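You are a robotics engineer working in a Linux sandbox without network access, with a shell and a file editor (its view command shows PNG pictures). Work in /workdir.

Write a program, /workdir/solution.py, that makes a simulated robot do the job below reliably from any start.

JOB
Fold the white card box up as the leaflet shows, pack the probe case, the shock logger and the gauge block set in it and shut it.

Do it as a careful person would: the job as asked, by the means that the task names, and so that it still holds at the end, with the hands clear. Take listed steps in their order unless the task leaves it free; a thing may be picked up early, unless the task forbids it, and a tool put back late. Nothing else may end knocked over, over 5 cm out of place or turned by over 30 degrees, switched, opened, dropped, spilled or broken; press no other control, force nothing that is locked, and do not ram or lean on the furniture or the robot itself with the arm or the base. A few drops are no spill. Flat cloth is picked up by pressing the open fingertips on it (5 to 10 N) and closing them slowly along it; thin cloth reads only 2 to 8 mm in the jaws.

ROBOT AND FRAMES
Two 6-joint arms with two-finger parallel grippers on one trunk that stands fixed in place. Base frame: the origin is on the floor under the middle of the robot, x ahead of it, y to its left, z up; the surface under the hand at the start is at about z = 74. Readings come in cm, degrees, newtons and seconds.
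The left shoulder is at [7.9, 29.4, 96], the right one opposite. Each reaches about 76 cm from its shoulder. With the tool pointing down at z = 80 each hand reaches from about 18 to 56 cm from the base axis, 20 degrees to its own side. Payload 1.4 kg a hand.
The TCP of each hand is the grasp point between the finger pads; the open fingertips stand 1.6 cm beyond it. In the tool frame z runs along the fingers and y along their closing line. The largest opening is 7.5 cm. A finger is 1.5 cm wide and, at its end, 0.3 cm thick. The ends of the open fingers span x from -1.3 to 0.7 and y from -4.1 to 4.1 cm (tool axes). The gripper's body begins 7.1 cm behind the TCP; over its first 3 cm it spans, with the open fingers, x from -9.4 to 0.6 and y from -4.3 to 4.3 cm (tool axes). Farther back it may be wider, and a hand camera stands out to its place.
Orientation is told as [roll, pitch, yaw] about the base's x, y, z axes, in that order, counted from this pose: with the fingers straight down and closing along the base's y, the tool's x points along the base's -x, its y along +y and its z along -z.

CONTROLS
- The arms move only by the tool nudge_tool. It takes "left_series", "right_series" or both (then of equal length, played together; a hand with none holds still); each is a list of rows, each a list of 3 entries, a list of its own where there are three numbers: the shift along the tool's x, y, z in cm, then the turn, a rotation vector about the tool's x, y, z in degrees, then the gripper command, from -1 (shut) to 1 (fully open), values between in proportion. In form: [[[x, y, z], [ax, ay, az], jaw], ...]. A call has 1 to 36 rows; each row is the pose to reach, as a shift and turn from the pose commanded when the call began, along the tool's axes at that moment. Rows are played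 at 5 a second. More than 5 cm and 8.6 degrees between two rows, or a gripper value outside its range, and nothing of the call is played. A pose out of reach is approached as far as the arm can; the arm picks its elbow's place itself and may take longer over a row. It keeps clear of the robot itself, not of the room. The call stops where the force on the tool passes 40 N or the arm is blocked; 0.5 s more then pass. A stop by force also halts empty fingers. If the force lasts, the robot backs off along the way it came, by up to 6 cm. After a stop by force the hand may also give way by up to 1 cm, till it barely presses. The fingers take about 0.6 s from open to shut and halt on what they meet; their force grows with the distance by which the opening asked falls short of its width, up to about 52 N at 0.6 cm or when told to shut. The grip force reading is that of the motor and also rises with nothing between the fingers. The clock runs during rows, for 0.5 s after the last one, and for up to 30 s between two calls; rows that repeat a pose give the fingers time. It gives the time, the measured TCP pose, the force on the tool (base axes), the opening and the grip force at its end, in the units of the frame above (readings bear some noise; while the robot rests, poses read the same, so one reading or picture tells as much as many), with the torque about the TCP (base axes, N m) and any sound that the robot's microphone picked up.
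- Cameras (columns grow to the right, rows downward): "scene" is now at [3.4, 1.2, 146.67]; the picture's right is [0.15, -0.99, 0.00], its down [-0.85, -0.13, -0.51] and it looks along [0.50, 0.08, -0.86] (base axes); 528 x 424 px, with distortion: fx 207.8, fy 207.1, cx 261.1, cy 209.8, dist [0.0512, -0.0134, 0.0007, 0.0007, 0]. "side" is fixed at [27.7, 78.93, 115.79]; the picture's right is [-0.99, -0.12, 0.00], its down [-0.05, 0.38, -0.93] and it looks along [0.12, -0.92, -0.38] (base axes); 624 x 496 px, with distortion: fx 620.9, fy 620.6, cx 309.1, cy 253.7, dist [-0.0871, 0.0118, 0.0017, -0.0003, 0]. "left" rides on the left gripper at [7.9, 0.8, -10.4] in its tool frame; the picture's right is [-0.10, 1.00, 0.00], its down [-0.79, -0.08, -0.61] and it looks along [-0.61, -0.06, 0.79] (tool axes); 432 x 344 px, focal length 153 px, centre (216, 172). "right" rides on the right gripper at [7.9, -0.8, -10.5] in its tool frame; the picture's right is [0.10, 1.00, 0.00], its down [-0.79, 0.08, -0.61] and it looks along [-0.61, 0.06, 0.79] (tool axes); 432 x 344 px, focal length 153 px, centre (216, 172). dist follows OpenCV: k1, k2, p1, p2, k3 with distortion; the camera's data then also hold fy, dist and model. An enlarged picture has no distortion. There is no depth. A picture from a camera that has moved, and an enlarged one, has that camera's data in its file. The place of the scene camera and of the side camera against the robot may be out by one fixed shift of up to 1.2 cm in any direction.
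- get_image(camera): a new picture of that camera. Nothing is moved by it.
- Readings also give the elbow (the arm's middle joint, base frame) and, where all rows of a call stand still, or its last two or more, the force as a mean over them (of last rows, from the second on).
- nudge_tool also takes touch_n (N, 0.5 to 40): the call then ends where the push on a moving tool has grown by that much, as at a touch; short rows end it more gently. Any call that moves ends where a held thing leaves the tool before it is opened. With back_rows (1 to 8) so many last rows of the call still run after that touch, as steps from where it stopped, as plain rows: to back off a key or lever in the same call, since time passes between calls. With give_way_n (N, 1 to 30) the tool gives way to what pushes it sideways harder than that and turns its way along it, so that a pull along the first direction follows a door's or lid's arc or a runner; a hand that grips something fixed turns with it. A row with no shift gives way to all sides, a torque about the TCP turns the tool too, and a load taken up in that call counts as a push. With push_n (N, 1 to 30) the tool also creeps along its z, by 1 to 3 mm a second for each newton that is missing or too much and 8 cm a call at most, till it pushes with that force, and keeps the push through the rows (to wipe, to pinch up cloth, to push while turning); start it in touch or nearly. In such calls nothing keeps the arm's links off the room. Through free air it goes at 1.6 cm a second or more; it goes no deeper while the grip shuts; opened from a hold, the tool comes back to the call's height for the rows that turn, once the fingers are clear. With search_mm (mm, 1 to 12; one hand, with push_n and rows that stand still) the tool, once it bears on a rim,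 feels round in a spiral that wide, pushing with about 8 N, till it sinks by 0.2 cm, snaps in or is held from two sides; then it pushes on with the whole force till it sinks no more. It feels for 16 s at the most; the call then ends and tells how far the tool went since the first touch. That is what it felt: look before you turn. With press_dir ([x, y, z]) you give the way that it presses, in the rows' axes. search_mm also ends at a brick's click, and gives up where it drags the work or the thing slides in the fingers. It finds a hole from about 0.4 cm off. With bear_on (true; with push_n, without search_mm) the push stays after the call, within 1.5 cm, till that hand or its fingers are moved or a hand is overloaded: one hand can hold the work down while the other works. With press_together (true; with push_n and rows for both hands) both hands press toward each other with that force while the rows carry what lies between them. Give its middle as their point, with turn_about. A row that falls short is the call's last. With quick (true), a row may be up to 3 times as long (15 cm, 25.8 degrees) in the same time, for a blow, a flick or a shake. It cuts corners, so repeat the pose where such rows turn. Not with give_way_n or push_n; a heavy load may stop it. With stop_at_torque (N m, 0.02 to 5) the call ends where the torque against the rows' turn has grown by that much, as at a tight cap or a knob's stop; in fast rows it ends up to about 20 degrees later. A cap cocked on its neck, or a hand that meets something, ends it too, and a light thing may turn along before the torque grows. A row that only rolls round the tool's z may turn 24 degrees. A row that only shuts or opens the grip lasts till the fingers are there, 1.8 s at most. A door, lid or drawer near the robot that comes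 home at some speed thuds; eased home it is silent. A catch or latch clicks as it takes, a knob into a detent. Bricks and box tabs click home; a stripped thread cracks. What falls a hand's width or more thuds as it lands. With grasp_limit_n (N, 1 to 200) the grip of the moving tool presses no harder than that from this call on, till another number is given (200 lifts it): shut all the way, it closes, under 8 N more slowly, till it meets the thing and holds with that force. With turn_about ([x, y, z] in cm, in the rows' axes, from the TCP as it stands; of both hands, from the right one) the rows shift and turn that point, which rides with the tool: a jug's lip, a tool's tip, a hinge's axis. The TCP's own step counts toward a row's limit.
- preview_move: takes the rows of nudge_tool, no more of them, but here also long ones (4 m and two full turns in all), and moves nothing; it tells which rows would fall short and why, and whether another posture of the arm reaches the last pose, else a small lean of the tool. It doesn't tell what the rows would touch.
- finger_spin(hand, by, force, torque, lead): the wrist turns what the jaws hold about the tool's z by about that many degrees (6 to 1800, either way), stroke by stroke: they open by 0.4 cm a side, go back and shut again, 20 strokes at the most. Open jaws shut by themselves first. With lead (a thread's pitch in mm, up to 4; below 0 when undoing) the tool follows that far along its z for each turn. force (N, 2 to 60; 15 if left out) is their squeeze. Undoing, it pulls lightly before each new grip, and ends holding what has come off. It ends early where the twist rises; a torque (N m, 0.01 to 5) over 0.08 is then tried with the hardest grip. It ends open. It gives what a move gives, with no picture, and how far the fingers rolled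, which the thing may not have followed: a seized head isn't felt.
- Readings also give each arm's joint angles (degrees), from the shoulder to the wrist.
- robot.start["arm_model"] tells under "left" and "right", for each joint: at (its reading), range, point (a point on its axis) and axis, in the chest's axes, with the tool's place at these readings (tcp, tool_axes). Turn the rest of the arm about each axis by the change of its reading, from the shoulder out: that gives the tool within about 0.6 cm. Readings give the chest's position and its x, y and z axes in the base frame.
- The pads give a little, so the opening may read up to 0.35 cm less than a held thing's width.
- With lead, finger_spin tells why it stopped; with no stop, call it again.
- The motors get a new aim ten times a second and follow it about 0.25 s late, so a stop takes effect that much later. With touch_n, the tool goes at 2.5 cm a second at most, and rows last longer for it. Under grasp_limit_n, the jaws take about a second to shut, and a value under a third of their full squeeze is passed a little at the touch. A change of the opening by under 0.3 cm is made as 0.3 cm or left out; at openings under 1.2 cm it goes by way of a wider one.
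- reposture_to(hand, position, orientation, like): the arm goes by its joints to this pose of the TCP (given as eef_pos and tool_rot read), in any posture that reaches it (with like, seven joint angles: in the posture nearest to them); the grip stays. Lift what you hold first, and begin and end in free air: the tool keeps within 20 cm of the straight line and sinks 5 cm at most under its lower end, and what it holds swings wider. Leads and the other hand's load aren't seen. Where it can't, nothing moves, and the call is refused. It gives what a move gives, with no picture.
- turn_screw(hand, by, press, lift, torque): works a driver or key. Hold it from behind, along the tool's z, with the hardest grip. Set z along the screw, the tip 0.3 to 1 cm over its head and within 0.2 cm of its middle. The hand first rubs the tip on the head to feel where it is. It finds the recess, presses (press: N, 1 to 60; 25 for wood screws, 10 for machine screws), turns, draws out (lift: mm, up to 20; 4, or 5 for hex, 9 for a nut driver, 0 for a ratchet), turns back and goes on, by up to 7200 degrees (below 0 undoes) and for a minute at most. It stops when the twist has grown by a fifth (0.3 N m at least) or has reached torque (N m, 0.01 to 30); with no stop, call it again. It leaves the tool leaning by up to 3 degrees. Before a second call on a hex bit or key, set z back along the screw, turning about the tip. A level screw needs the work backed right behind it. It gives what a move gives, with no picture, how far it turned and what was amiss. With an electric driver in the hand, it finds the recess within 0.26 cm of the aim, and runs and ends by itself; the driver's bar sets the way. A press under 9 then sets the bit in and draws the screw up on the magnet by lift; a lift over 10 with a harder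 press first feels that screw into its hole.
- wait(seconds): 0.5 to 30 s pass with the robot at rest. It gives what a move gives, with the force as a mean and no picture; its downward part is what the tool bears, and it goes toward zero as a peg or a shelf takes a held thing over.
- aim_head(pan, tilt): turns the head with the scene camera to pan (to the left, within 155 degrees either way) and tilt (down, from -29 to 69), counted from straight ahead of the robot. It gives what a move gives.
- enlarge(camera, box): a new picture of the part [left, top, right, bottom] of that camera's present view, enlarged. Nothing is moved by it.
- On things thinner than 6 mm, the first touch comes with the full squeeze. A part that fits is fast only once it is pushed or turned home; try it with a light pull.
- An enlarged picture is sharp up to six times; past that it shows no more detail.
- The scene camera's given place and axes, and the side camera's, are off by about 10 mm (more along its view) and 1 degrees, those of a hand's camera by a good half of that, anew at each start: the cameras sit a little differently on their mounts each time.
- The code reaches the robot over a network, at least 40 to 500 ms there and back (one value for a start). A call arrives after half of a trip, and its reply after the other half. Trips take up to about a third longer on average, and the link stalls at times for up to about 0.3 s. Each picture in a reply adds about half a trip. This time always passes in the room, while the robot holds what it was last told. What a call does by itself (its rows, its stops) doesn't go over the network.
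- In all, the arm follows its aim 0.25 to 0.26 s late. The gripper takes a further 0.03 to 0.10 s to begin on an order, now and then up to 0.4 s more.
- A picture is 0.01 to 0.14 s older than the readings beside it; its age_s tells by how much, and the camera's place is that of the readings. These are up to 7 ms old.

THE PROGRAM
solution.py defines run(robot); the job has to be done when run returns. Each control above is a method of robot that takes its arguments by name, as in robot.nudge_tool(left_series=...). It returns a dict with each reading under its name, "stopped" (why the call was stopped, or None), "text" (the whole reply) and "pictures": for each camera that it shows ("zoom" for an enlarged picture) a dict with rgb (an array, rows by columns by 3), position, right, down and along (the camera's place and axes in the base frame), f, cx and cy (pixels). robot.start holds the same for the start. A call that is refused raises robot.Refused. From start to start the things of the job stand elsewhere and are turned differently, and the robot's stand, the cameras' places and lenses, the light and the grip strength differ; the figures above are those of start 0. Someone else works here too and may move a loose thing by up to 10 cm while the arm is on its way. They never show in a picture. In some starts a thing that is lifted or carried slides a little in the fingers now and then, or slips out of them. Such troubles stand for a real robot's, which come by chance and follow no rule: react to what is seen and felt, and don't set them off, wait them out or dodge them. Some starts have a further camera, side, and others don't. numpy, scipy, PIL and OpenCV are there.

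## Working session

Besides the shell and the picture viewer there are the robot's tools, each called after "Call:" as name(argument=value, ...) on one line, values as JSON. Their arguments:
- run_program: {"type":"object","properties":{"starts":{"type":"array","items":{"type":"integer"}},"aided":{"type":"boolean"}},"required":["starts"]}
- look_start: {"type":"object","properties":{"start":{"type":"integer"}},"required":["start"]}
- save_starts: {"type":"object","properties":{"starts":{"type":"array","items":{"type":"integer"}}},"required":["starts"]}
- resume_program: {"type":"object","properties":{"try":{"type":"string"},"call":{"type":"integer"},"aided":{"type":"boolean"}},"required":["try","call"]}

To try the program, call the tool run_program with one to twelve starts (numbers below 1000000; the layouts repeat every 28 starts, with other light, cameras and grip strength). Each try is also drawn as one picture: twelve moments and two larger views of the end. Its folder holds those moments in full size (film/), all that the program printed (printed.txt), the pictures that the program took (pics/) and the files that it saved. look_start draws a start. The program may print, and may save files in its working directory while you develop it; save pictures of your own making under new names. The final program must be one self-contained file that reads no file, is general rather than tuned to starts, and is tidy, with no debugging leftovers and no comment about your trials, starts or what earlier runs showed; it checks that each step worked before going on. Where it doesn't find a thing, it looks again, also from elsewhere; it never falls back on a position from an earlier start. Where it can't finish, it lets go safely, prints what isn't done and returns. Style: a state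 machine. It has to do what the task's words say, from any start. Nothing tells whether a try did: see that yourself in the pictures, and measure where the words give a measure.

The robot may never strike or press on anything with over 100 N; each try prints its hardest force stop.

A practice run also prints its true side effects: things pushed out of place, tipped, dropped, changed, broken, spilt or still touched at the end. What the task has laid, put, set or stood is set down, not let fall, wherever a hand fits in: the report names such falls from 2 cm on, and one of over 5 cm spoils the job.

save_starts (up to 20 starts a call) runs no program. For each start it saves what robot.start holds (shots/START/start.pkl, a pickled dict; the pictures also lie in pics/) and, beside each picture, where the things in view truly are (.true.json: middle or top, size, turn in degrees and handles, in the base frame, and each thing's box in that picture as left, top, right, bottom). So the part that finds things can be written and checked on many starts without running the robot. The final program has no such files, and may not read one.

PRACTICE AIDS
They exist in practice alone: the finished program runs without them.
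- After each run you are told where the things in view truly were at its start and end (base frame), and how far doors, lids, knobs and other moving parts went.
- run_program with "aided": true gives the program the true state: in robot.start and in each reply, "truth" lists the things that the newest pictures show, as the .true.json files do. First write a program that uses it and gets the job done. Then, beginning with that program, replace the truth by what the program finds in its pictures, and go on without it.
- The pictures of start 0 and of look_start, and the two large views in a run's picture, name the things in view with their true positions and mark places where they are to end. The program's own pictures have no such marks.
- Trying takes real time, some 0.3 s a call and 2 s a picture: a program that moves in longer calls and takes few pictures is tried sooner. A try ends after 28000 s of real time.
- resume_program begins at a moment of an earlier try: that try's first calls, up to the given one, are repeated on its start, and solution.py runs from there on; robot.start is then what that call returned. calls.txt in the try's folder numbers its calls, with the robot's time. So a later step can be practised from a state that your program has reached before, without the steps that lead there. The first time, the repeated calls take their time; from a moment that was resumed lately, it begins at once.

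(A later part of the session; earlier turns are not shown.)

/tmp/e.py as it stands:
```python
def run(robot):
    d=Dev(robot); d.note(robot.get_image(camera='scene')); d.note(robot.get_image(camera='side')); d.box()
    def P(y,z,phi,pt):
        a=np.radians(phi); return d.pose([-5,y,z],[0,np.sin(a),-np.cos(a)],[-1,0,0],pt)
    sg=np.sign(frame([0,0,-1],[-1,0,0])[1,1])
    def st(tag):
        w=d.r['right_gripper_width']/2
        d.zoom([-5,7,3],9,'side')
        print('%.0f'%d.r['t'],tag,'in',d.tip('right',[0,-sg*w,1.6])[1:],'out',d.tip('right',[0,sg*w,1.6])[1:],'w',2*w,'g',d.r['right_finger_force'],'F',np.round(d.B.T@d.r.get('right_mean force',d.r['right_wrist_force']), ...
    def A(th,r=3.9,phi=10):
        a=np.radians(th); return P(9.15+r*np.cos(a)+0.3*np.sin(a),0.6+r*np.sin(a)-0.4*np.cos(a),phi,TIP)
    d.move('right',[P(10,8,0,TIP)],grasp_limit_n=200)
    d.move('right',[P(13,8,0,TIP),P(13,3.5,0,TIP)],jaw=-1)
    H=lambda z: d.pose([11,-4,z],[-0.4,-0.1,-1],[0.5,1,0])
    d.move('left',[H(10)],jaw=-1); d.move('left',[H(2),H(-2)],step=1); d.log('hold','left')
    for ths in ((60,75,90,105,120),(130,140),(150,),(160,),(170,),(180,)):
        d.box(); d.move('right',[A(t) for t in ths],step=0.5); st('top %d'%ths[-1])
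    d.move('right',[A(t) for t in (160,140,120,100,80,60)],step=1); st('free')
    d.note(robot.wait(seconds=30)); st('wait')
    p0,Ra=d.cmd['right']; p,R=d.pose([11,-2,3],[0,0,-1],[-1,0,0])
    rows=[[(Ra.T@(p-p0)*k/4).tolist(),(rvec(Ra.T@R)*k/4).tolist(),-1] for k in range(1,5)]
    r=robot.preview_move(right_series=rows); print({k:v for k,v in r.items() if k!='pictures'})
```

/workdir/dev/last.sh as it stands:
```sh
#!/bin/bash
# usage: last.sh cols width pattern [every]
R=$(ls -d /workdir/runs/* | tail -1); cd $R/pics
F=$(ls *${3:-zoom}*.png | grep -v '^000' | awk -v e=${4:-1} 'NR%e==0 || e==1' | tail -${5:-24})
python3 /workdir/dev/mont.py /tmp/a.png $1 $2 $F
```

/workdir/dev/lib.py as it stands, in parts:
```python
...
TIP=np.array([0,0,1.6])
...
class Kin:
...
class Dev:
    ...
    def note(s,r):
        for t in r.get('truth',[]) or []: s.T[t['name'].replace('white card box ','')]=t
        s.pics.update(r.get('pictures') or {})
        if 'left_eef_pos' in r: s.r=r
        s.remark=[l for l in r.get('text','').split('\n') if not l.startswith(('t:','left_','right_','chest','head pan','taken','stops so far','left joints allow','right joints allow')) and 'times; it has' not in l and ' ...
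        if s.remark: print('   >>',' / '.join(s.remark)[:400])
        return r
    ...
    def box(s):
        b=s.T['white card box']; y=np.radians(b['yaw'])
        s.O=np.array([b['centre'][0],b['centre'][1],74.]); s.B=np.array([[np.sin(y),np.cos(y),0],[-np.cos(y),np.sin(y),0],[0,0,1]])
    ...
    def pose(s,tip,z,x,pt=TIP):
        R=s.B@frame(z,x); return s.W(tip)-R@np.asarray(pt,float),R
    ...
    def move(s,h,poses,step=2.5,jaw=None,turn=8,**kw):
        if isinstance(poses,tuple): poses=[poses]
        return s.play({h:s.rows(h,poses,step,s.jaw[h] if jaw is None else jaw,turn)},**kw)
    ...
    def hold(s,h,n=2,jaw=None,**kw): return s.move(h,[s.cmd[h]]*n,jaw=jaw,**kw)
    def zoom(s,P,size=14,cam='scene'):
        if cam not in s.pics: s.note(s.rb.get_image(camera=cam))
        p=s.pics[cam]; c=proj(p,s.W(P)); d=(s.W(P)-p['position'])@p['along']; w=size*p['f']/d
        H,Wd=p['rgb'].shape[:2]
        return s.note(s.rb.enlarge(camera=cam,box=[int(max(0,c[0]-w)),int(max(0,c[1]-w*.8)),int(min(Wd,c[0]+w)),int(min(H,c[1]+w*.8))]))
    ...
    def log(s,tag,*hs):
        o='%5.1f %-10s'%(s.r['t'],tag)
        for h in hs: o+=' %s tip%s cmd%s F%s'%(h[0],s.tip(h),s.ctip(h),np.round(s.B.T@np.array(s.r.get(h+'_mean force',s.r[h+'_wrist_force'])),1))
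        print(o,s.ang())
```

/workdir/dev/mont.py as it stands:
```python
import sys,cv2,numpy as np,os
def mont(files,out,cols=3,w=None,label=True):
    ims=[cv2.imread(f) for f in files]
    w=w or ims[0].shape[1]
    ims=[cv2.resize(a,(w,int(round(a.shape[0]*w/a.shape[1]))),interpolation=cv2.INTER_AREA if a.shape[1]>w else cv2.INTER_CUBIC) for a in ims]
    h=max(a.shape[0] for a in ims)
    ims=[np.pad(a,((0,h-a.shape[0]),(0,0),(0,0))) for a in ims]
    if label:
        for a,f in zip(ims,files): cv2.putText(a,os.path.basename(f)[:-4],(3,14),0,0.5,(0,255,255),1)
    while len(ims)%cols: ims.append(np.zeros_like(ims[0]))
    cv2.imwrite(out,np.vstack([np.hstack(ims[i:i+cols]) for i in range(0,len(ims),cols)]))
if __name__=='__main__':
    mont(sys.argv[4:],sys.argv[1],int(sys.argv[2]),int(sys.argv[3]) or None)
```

Call:
resume_program(try="017_start0", call=43, aided=true)

```text
start 0: the program ran to its end; ended at 159 s after 23 calls; force stops 0; side effects: cal box front is still touched; picture: runs/023_start0/film.png
truly, at the start (base frame, cm): white card box middle [39.1, -13.5, 74.1], turned 180.0 degrees; probe case middle [40.9, 23.1, 75.4], turned -91.0 degrees; white card box inside top [39.1, -13.7, 74.3], turned 180.0 degrees; shock logger middle [33.2, 22.9, 75.4], turned -84.0 degrees; gauge block set middle [48.6, 23.4, 75.3], turned -86.0 degrees; white card box right front ear middle [27.6, -2.6, 74.1], turned to -0.0 degrees (shut 90.0, open 0.0); white card box right side middle [27.5, -13.4, 74.1], turned to 0.0 degrees (shut 90.0, open 0.0); white card box front wall middle [39.2, -2.9, 74.1], turned to -0.0 degrees (shut 90.0, open 0.0); white card box wall top middle [39.2, -0.1, 74.1], turned to -0.0 degrees (shut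 90.0, open 0.0); goods tray middle [40.9, 23.1, 74.5], turned -88.0 degrees; white card box inner wall middle [39.2, 2.7, 74.1], turned to 0.0 degrees (shut 90.0, open 0.0); white card box right back ear middle [27.4, -24.0, 74.1], turned to 0.0 degrees (shut 90.0, open 0.0); white card box back wall middle [39.0, -24.1, 74.1], turned to -0.0 degrees (shut 90.0, open 0.0); white card box left front ear middle [50.8, -2.8, 74.1], turned to -0.0 degrees (shut 90.0, open 0.0); white card box left side middle [50.7, -13.6, 74.1], turned to 0.0 degrees (shut 90.0, open 0.0); white card box right lid wing middle [28.3, -34.4, 74.1], turned to 0.0 degrees (shut 90.0, open 0.0)
truly, at the end (base frame, cm): white card box middle [41.9, -15.4, 74.2], turned -177.0 degrees; probe case middle [40.9, 23.1, 75.4], turned -91.0 degrees; white card box inside top [41.9, -15.6, 74.3], turned -177.0 degrees; shock logger middle [33.2, 22.9, 75.4], turned -84.0 degrees; gauge block set middle [48.6, 23.4, 75.3], turned -86.0 degrees; white card box front wall middle [41.4, -4.8, 74.1], turned to -0.0 degrees (shut 90.0, open 0.0); white card box wall top middle [41.3, -2.0, 74.1], turned to 0.1 degrees (shut 90.0, open 0.0); white card box right side middle [32.2, -15.9, 76.6], turned to 77.2 degrees (shut 90.0, open 0.0); white card box inner wall middle [41.1, 0.8, 74.2], turned to -0.0 degrees (shut 90.0, open 0.0); white card box right back ear middle [32.7, -26.4, 76.5], turned to -1.3 degrees (shut 90.0, open 0.0); white card box left front ear middle [53.0, -4.1, 74.2], turned to 0.3 degrees (shut 90.0, open 0.0); white card box back wall middle [42.4, -26.0, 74.2], turned to -0.0 degrees (shut 90.0, open 0.0); white card box right front ear middle [31.6, -5.1, 76.5], turned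 to -1.3 degrees (shut 90.0, open 0.0); white card box left side middle [53.5, -14.8, 74.2], turned to 0.4 degrees (shut 90.0, open 0.0); white card box right lid wing middle [32.4, -36.9, 74.2], turned to 0.1 degrees (shut 90.0, open 0.0); white card box lid middle [42.9, -36.1, 74.2], turned to 0.0 degrees (shut 90.0, open 0.0)
truly, parts that move: white card box right front ear turns from 90 (shut) to 0 (open) degrees: -0 at the start, -1.3 to -0 on the way, -1.3 at the end; white card box right side turns from 90 (shut) to 0 (open) degrees: 0 at the start, 0 to 135.4 on the way, 77.2 at the end; white card box front wall turns from 90 (shut) to 0 (open) degrees: -0 at the start, -0 to 0.1 on the way, -0 at the end; white card box wall top turns from 90 (shut) to 0 (open) degrees: -0 at the start, -0 to 0.1 on the way, 0.1 at the end; white card box inner wall turns from 90 (shut) to 0 (open) degrees: 0 at the start, 0 to 0 on the way, -0 at the end; white card box right back ear turns from 90 (shut) to 0 (open) degrees: 0 at the start, -1.3 to 0.1 on the way, -1.3 at the end; white card box back wall turns from 90 (shut) to 0 (open) degrees: -0 at the start, -0 to -0 on the way, -0 at the end; white card box left front ear turns from 90 (shut) to 0 (open) degrees: -0 at the start, -0 to 0.3 on the way, 0.3 at the end
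4.3], 'size': [15.6, 12.6], 'yaw': -177.0}, {'name': 'shock logger', 'centre': [33.2, 22.9, 75.4], 'size': [7.5, 4.2, 2.0], 'yaw': -84.0, 'tilt': 0, 'foot_top_z': [74.4, 76.4]}, {'name': 'gauge block set', 'centre': [48.6, 23.4, 75.3], 'size': [7.0, 4.6, 1.9], 'yaw': -86.0, 'tilt': 0, 'foot_top_z': [74.4, 76.3]}, {'name': 'white card box front wall', 'centre': [41.4, -4.8, 74.1], 'moves': 'turns', 'axis': [1.0, 0.05, 0.0], 'pivot': [41.5, -7.2, 74.1], 'now': -0.0, 'shut_open': [90.0, 0.0]}, {'name': 'white card box wall top', 'centre': [41.3, -2.0, 74.1], 'moves': 'turns', 'axis': [1.0, 0.05, 0.0], 'pivot': [41.3, -2.3, 74.1], 'now': 0.1, 'shut_open': [90.0, 0.0]}, {'name': 'white card box right side', 'centre': [32.2, -15.9, 76.6], 'moves': 'turns', 'axis': [-0.05, 1.0, 0.0], 'pivot': [32.8, -15.8, 74.2], 'now': 77.2, 'shut_open': [90.0, 0.0]}, {'name': 'white card box inner wall', 'centre': [41.1, 0.8, 74.2], 'handles': [[41.0, 2.4, 74.2]], 'moves': 'turns', 'axis': [1.0, 0.05, 0.0], 'pivot': [41.2, -1.7, 74.1], 'now': -0.0, 'shut_open': [90.0, 0.0]}, {'name': 'white card box right back ear', 'centre': [32.7, -26.4, 76.5], 'handles': [[32.8, -28.5, 76.1]], 'moves': 'turns', 'axis': [-0.22, -0.01, 0.98], 'pivot': [32.6, -23.7, 76.6], 'now': -1.3, 'shut_open': [90.0, 0.0]}, {'name': 'white card box left front ear', 'centre': [53.0, -4.1, 74.2], 'handles': [[51.9, -1.9, 74.2]], 'moves': 'turns', 'axis': [1.0, 0.05, 0.01], 'pivot': [53.2, -7.0, 74.2], 'now': 0.3, 'shut_open': [90.0, 0.0]}, {'name': 'white card box back wall', 'centre': [42.4, -26.0, 74.2], 'moves': 'turns', 'axis': [-1.0, -0.05, 0.0], 'pivot': [42.3, -23.5, 74.2], 'now': -0.0, 'shut_open': [90.0, 0.0]}, {'name': 'white card box right front ear', 'centre': [31.6, -5.1, 76.5], 'handles': [[31.6, -2.9, 76.1]],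 'moves': 'turns', 'axis': [0.22, 0.01, -0.98], 'pivot': [31.8, -8.0, 76.6], 'now': -1.3, 'shut_open': [90.0, 0.0]}, {'name': 'white card box left side', 'centre': [53.5, -14.8, 74.2], 'moves': 'turns', 'axis': [0.05, -1.0, 0.0], 'pivot': [51.0, -14.9, 74.1], 'now': 0.4, 'shut_open': [90.0, 0.0]}, {'name': 'white card box right lid wing', 'centre': [32.4, -36.9, 74.2], 'handles': [[31.0, -38.1, 74.2]], 'moves': 'turns', 'axis': [-0.05, 1.0, 0.0], 'pivot': [34.2, -36.5, 74.2], 'now': 0.1, 'shut_open': [90.0, 0.0]}, {'name': 'white card box lid', 'centre': [42.9, -36.1, 74.2], 'moves': 'turns', 'axis': [-1.0, -0.05, 0.0], 'pivot': [42.5, -28.4, 74.2], 'now': 0.0, 'shut_open': [90.0, 0.0]}]}
```

```bash
cd /workdir; cut -c1-900 runs/023_start0/printed.txt; dev/last.sh 3 420 zoom 1 8
```

```text
109.9 hold       l tip[10.86 -4.17  0.31] cmd[11. -4. -2.] F[3.3 2.4 6.9] box [40.5, -14.6, 74.2] y179.0 t0 | rse=71
114 top 120 in [8.25 4.77] out [8.25 4.77] w 0.0 g 37.8 F [-0.  2.  2.] [41.1, -15.0, 74.1] y-180.0 t0 | rse=96
116 top 140 in [7.35 3.91] out [7.35 3.91] w 0.0 g 37.1 F [-1.  6.  3.] [41.6, -15.2, 74.1] y-178.0 t0 | rse=111
118 top 150 in [7.51 3.39] out [7.51 3.39] w 0.0 g 37.0 F [1. 3. 1.] [41.8, -15.3, 74.1] y-177.0 t0 | rse=116
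120 top 160 in [7.5 3. ] out [7.5 3. ] w 0.0 g 37.2 F [-1.  6.  3.] [41.9, -15.3, 74.1] y-177.0 t0 | rse=123
122 top 170 in [7.39 2.61] out [7.39 2.61] w 0.0 g 37.5 F [0. 3. 4.] [41.9, -15.3, 74.1] y-177.0 t0 | rse=130
123 top 180 in [7.33 2.3 ] out [7.33 2.3 ] w 0.0 g 37.6 F [0. 3. 5.] [41.9, -15.3, 74.1] y-177.0 t0 | rbe=-1 rfe=-1 rse=135
127 free in [11.14  3.8 ] out [11.14  3.8 ] w 0.0 g 37.6 F [ 0. -2. -0.] [41.9, -15.4, 74.1] y-177.0 t0 | rbe=-1 rfe=-1 rse=77
158 wait in [11.19  3.81] out [11.19  3.81] w 0.0 g 37.7 F [ 0. -1. -0.] [41.9, -15.4, 74.2] y-177.0 t0 | rbe=-1 rfe=-1 rse=77
{'stopped': None, 'text': 'right hand would fall short: row 2, 3, 4 (row 2: the arm would meet the other arm; short by 2.0 cm and 1.0 degrees; no clear posture reaches the last pose from here)', 'right hand would fall short': 'row 2, 3, 4 (row 2: the arm would meet the other arm; short by 2.0 cm and 1.0 degrees; no clear posture reaches the last pose from here)', 'truth': [{'name': 'white card box', 'centre': [41.9, -15.4, 74.2], 'size': [18.3, 16.3, 0.3], 'yaw': -177.0, 'tilt': 0, 'foot_top_z': [74.0, 74.3]}, {'name': 'probe case', 'centre': [40.9, 23.1, 75.4], 'size': [11.5, 3.4, 2.0], 'yaw': -91.0, 'tilt': 0, 'foot_top_z': [74.4, 76.4]}, {'name': 'white card box inside', 'top': [41.9, -15.6, 74.3], 'size': [15.6, 12.6], 'yaw': -177.0}, {'name': 'shock logger', 'centre': [33.2, 22.9, 75.4], 'size': [7.5, 4.2, 2.0], 'yaw': -84.0, 'tilt': 0, 'foot_top_z': [74.4, 76.4]}, {'name': 'gauge b
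```

View /tmp/a.png

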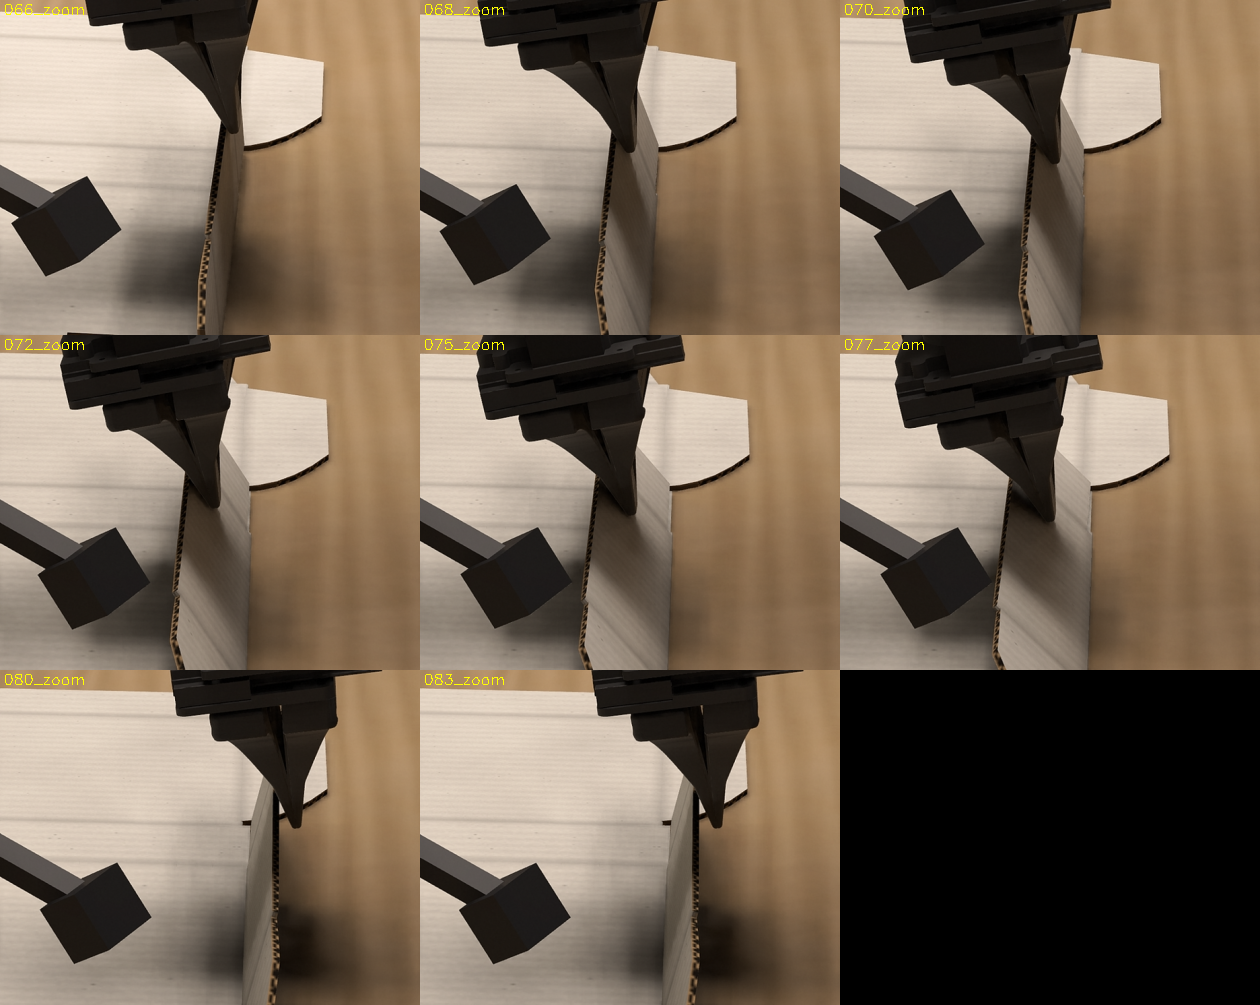

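```bash
cd /workdir; python3 - <<'E'
s=open('/tmp/e.py').read()
i=s.index("    d.move('left',[H(10)]")
s=s[:i]+'''    d.move('left',[H(10)],jaw=-1); d.move('left',[H(2),H(-4)],step=1); d.log('hold','left')
    d.move('right',[A(t) for t in (60,75,90,105,120,130,140)],step=0.5); st('top')
    for y,z in ((4.8,2),(4.3,1),(4,0),(4,-1),(4,-2)):
        d.box(); d.move('right',[P(y,z,10,TIP)],step=0.3); st('top')
    d.move('right',[A(t) for t in (160,140,120,100,80,60)],step=1); st('free')
    d.note(robot.wait(seconds=30)); st('wait')
'''
open('/tmp/e.py','w').write(s)
E
cat dev/lib.py /tmp/e.py > solution.py
```

```text
(no output)
```

Call:
resume_program(try="017_start0", call=43, aided=true)

```text
start 0: the program ran to its end; ended at 164 s after 22 calls; force stops 0; side effects: cal box front is still touched; picture: runs/024_start0/film.png
truly, at the start (base frame, cm): white card box middle [39.1, -13.5, 74.1], turned 180.0 degrees; probe case middle [40.9, 23.1, 75.4], turned -91.0 degrees; white card box inside top [39.1, -13.7, 74.3], turned 180.0 degrees; shock logger middle [33.2, 22.9, 75.4], turned -84.0 degrees; gauge block set middle [48.6, 23.4, 75.3], turned -86.0 degrees; white card box right front ear middle [27.6, -2.6, 74.1], turned to -0.0 degrees (shut 90.0, open 0.0); white card box right side middle [27.5, -13.4, 74.1], turned to 0.0 degrees (shut 90.0, open 0.0); white card box front wall middle [39.2, -2.9, 74.1], turned to -0.0 degrees (shut 90.0, open 0.0); white card box wall top middle [39.2, -0.1, 74.1], turned to -0.0 degrees (shut 90.0, open 0.0); goods tray middle [40.9, 23.1, 74.5], turned -88.0 degrees; white card box inner wall middle [39.2, 2.7, 74.1], turned to 0.0 degrees (shut 90.0, open 0.0); white card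 box right back ear middle [27.4, -24.0, 74.1], turned to 0.0 degrees (shut 90.0, open 0.0); white card box back wall middle [39.0, -24.1, 74.1], turned to -0.0 degrees (shut 90.0, open 0.0); white card box left front ear middle [50.8, -2.8, 74.1], turned to -0.0 degrees (shut 90.0, open 0.0); white card box left side middle [50.7, -13.6, 74.1], turned to 0.0 degrees (shut 90.0, open 0.0); white card box right lid wing middle [28.3, -34.4, 74.1], turned to 0.0 degrees (shut 90.0, open 0.0)
truly, at the end (base frame, cm): white card box middle [43.2, -16.4, 74.2], turned -175.0 degrees; probe case middle [40.9, 23.1, 75.4], turned -91.0 degrees; white card box inside top [43.2, -16.6, 74.3], turned -175.0 degrees; shock logger middle [33.2, 22.9, 75.4], turned -84.0 degrees; gauge block set middle [48.6, 23.4, 75.3], turned -86.0 degrees; white card box front wall middle [42.4, -5.8, 74.1], turned to 0.1 degrees (shut 90.0, open 0.0); white card box wall top middle [42.2, -3.0, 74.1], turned to 0.3 degrees (shut 90.0, open 0.0); white card box right side middle [33.7, -17.1, 76.6], turned to 80.0 degrees (shut 90.0, open 0.0); white card box inner wall middle [41.9, -0.3, 74.2], turned to -0.0 degrees (shut 90.0, open 0.0); white card box right back ear middle [34.4, -27.7, 76.6], turned to -1.1 degrees (shut 90.0, open 0.0); white card box left front ear middle [53.9, -4.8, 74.2], turned to 0.5 degrees (shut 90.0, open 0.0); white card box right front ear middle [32.8, -6.4, 76.5], turned to -1.1 degrees (shut 90.0, open 0.0); white card box left side middle [54.8, -15.5, 74.2], turned to 0.4 degrees (shut 90.0, open 0.0); white card box back wall middle [44.0, -27.0, 74.2], turned to -0.3 degrees (shut 90.0, open 0.0); white card box right lid wing middle [34.3, -38.2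, 74.2], turned to 0.1 degrees (shut 90.0, open 0.0); white card box lid middle [44.8, -37.1, 74.2], turned to 0.0 degrees (shut 90.0, open 0.0)
truly, parts that move: white card box right front ear turns from 90 (shut) to 0 (open) degrees: -0 at the start, -3.5 to -0 on the way, -1.1 at the end; white card box right side turns from 90 (shut) to 0 (open) degrees: 0 at the start, 0 to 136.9 on the way, 80 at the end; white card box front wall turns from 90 (shut) to 0 (open) degrees: -0 at the start, -0.1 to 0.2 on the way, 0.1 at the end; white card box wall top turns from 90 (shut) to 0 (open) degrees: -0 at the start, -0 to 0.3 on the way, 0.3 at the end; white card box inner wall turns from 90 (shut) to 0 (open) degrees: 0 at the start, 0 to 0 on the way, -0 at the end; white card box right back ear turns from 90 (shut) to 0 (open) degrees: 0 at the start, -3.6 to 0.1 on the way, -1.1 at the end; white card box back wall turns from 90 (shut) to 0 (open) degrees: -0 at the start, -0.3 to 0.1 on the way, -0.3 at the end; white card box left front ear turns from 90 (shut) to 0 (open) degrees: -0 at the start, -0 to 0.6 on the way, 0.5 at the end
110.4 hold       l tip[10.59 -4.34  0.14] cmd[11. -4. -4.] F[ 7.2  5.9 14.2] box [40.7, -15.0, 74.2] y179.0 t0 | rse=71
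115 top in [7.33 3.92] out [7.33 3.92] w 0.0 g 37.8 F [-0.  2.  1.] [41.0, -15.2, 74.1] y180.0 t0 | rse=111
118 top in [6.77 2.67] out [6.77 2.67] w 0.0 g 37.7 F [-0.  5.  2.] [42.2, -15.9, 74.1] y-178.0 t0 | rse=115
121 top in [7.15 2.03] out [7.15 2.03] w 0.0 g 37.7 F [1. 5. 4.] [42.6, -16.1, 74.1] y-177.0 t0 | rse=134
124 top in [7.66 1.79] out [7.66 1.79] w 0.0 g 37.1 F [-0.  9.  8.] [42.6, -16.1, 74.1] y-177.0 t0 | rbe=-2 rfe=-2 rse=136
126 top in [8.01 1.43] out [8.01 1.43] w 0.0 g 37.8 F [2. 5. 9.] [42.6, -16.1, 74.1] y-177.0 t0 | rbe=-4 rfe=-4 rse=137
128 top in [9.1  0.34] out [9.1  0.34] w 0.0 g 37.3 F [ 1.  5. 10.] [42.6, -16.1, 74.1] y-177.0 t0 | rbe=-1 rfe=-1 rse=128
132 free in [11.18  3.76] out [11.18  3.76] w 0.0 g 37.4 F [ 0. -2.  0.] [43.2, -16.4, 74.2] y-175.0 t0 | rbe=-1 rfe=-1 rse=80
164 wait in [11.2   3.77] out [11.2   3.77] w 0.0 g 37.2 F [ 0. -1. -0.] [43.2, -16.4, 74.2] y-175.0 t0 | rbe=-1 rfe=-1 rse=80
```

```bash
cd /workdir
python3 dev/mont.py /tmp/a.png 7 260 $(for s in $(seq 0 27); do ls shots/$s/pics/*right.png; done)
```

```text
(no output)
```

View /tmp/a.png

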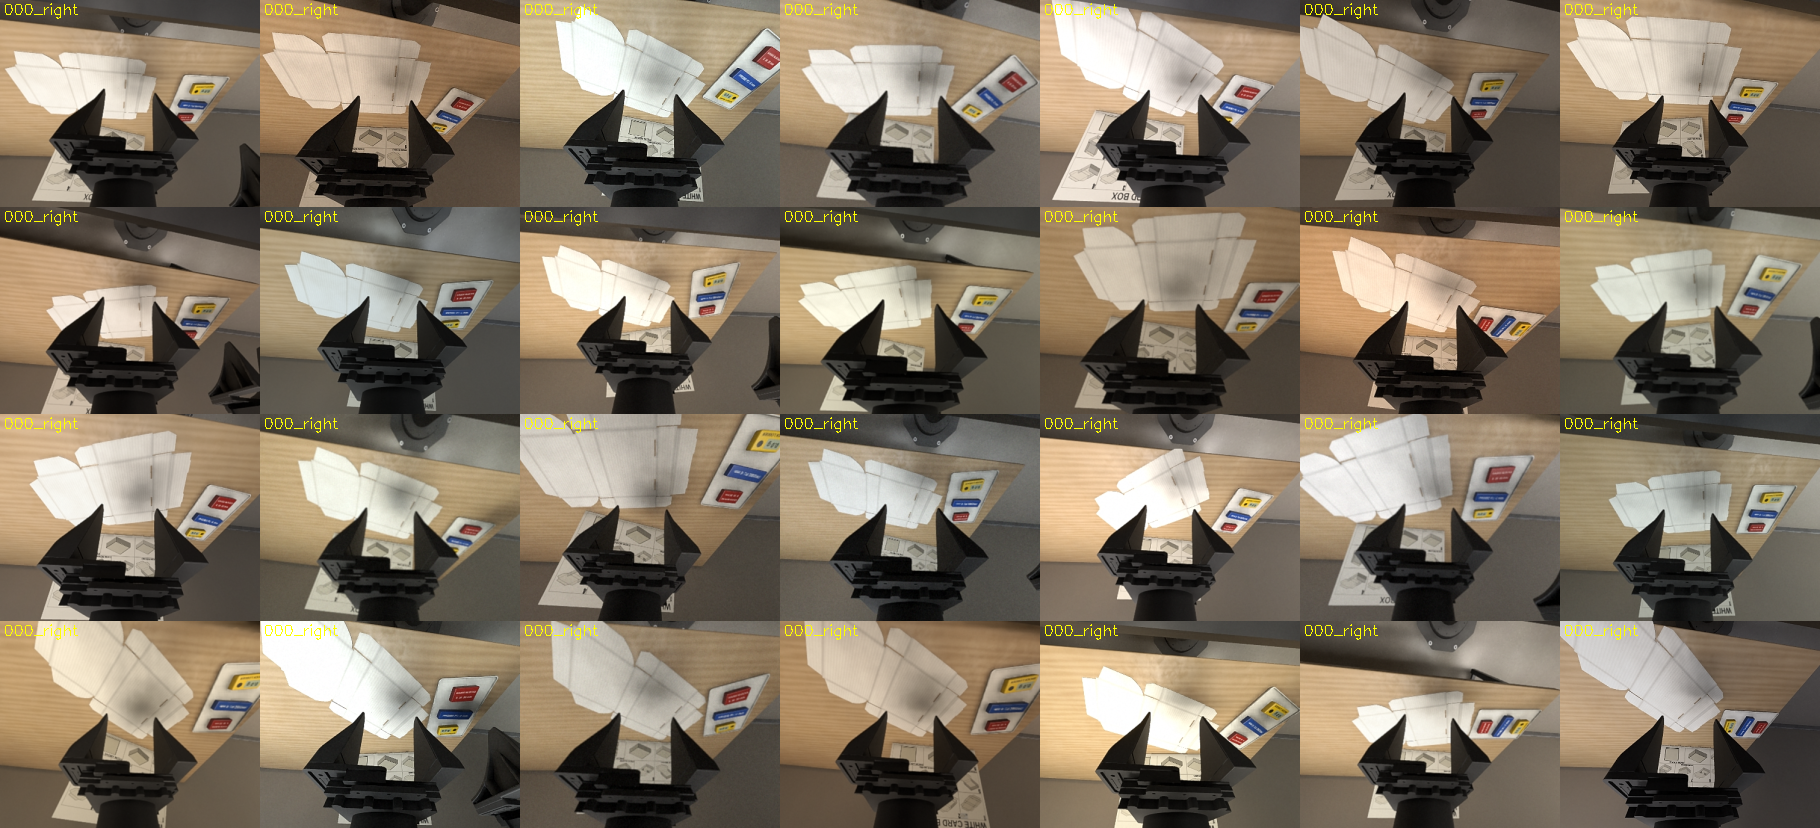

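```bash
cd /workdir; cat > /tmp/e.py <<'E'
def run(robot):
    d=Dev(robot); d.box()
    d.move('left',[(d.cmd['left'][0]+[-5,15,5],d.cmd['left'][1])],step=5)
    for X in (4,-18):
        d.move('right',[d.pose([X,0,14],[0,0.0,-1],[0,1,0])],step=4)
        d.note(robot.get_image(camera='right'))
        for P in ([(11,10,0),(11,-10,0),(15,0,0),(-10,10,0)] if X>0 else [(-17,10,0),(-28,9,0),(-28,-9,0),(-17,-10,0)]):
            d.zoom(P,8,'right')
    d.move('right',[d.pose([-18,3,3],[0,0.0,-1],[0,1,0])],step=4)
    for w in (7.5,5,2.5,0):
        d.hold('right',4,jaw=w/3.75-1); print(d.r['right_gripper_width'])
        d.note(robot.get_image(camera='right'))
        d.note(robot.enlarge(camera='right',box=[146,100,286,212]))
E
cat dev/lib.py /tmp/e.py > solution.py
```

```text
(no output)
```

Call:
run_program(starts=[0], aided=true)

```text
start 0: the program ran to its end; ended at 23 s after 26 calls; force stops 0; side effects: none; picture: runs/025_start0/film.png
truly, at the start (base frame, cm): white card box middle [39.1, -13.5, 74.1], turned 180.0 degrees; probe case middle [40.9, 23.1, 75.4], turned -91.0 degrees; white card box inside top [39.1, -13.7, 74.3], turned 180.0 degrees; shock logger middle [33.2, 22.9, 75.4], turned -84.0 degrees; gauge block set middle [48.6, 23.4, 75.3], turned -86.0 degrees; white card box right front ear middle [27.6, -2.6, 74.1], turned to -0.0 degrees (shut 90.0, open 0.0); white card box right side middle [27.5, -13.4, 74.1], turned to 0.0 degrees (shut 90.0, open 0.0); white card box front wall middle [39.2, -2.9, 74.1], turned to -0.0 degrees (shut 90.0, open 0.0); white card box wall top middle [39.2, -0.1, 74.1], turned to -0.0 degrees (shut 90.0, open 0.0); goods tray middle [40.9, 23.1, 74.5], turned -88.0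 degrees; white card box inner wall middle [39.2, 2.7, 74.1], turned to 0.0 degrees (shut 90.0, open 0.0); white card box right back ear middle [27.4, -24.0, 74.1], turned to 0.0 degrees (shut 90.0, open 0.0); white card box back wall middle [39.0, -24.1, 74.1], turned to -0.0 degrees (shut 90.0, open 0.0); white card box left front ear middle [50.8, -2.8, 74.1], turned to -0.0 degrees (shut 90.0, open 0.0); white card box left side middle [50.7, -13.6, 74.1], turned to 0.0 degrees (shut 90.0, open 0.0); white card box right lid wing middle [28.3, -34.4, 74.1], turned to 0.0 degrees (shut 90.0, open 0.0)
truly, at the end (base frame, cm): white card box middle [39.1, -13.5, 74.1], turned 180.0 degrees; probe case middle [40.9, 23.1, 75.4], turned -91.0 degrees; white card box inside top [39.1, -13.7, 74.3], turned 180.0 degrees; shock logger middle [33.2, 22.9, 75.4], turned -84.0 degrees; gauge block set middle [48.6, 23.4, 75.3], turned -86.0 degrees; white card box lid middle [38.9, -34.2, 74.1], turned to 0.0 degrees (shut 90.0, open 0.0); white card box back wall middle [39.0, -24.1, 74.1], turned to -0.0 degrees (shut 90.0, open 0.0); white card box right lid wing middle [28.3, -34.4, 74.1], turned to 0.0 degrees (shut 90.0, open 0.0); white card box right back ear middle [27.4, -24.0, 74.1], turned to 0.0 degrees (shut 90.0, open 0.0); white card box lid flap middle [38.9, -43.9, 74.1], turned to 0.0 degrees (shut 90.0, open 0.0); white card box left lid wing middle [49.5, -34.6, 74.1], turned to 0.0 degrees (shut 90.0, open 0.0); white card box left back ear middle [50.6, -24.2, 74.1], turned to 0.0 degrees (shut 90.0, open 0.0); white card box right side middle [27.5, -13.4, 74.1], turned to 0.0 degrees (shut 90.0, open 0.0); white card box left side middle [50.7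, -13.6, 74.1], turned to 0.0 degrees (shut 90.0, open 0.0); white card box front wall middle [39.2, -2.9, 74.1], turned to -0.0 degrees (shut 90.0, open 0.0); white card box right front ear middle [27.6, -2.6, 74.1], turned to -0.0 degrees (shut 90.0, open 0.0)
truly, parts that move: white card box right front ear turns from 90 (shut) to 0 (open) degrees: -0 at the start, -0 to -0 on the way, -0 at the end; white card box right side turns from 90 (shut) to 0 (open) degrees: 0 at the start, 0 to 0 on the way, 0 at the end; white card box front wall turns from 90 (shut) to 0 (open) degrees: -0 at the start, -0 to -0 on the way, -0 at the end; white card box wall top turns from 90 (shut) to 0 (open) degrees: -0 at the start, -0 to -0 on the way, -0 at the end; white card box inner wall turns from 90 (shut) to 0 (open) degrees: 0 at the start, 0 to 0 on the way, 0 at the end; white card box right back ear turns from 90 (shut) to 0 (open) degrees: 0 at the start, 0 to 0 on the way, 0 at the end; white card box back wall turns from 90 (shut) to 0 (open) degrees: -0 at the start, -0 to -0 on the way, -0 at the end; white card box left front ear turns from 90 (shut) to 0 (open) degrees: -0 at the start, -0 to -0 on the way, -0 at the end
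   >> left hand out of reach, approached as far as the arm can: row 4 (row 4: joint 4 at its end (1 is at the shoulder); short by 0.7 cm and 0.0 degrees)
7.5
5.0
2.5
0.0
```

```bash
cd /workdir/runs/025_start0/pics; ls *.png | tr '\n' ' '; cat 006_right.json 2>/dev/null | head -c 700; python3 /workdir/dev/mont.py /tmp/a.png 4 432 $(ls *.png | grep -v ^000 | sed -n '1,10p;11,12p;17,18p')
```

```text
000_left.png 000_right.png 000_scene.png 000_side.png 003_right.png 004_zoom.png 005_zoom.png 006_zoom.png 007_zoom.png 010_right.png 011_zoom.png 012_zoom.png 013_zoom.png 014_zoom.png 018_right.png 019_zoom.png 021_right.png 022_zoom.png 025_right.png 026_zoom.png 028_right.png 030_zoom.png 
```

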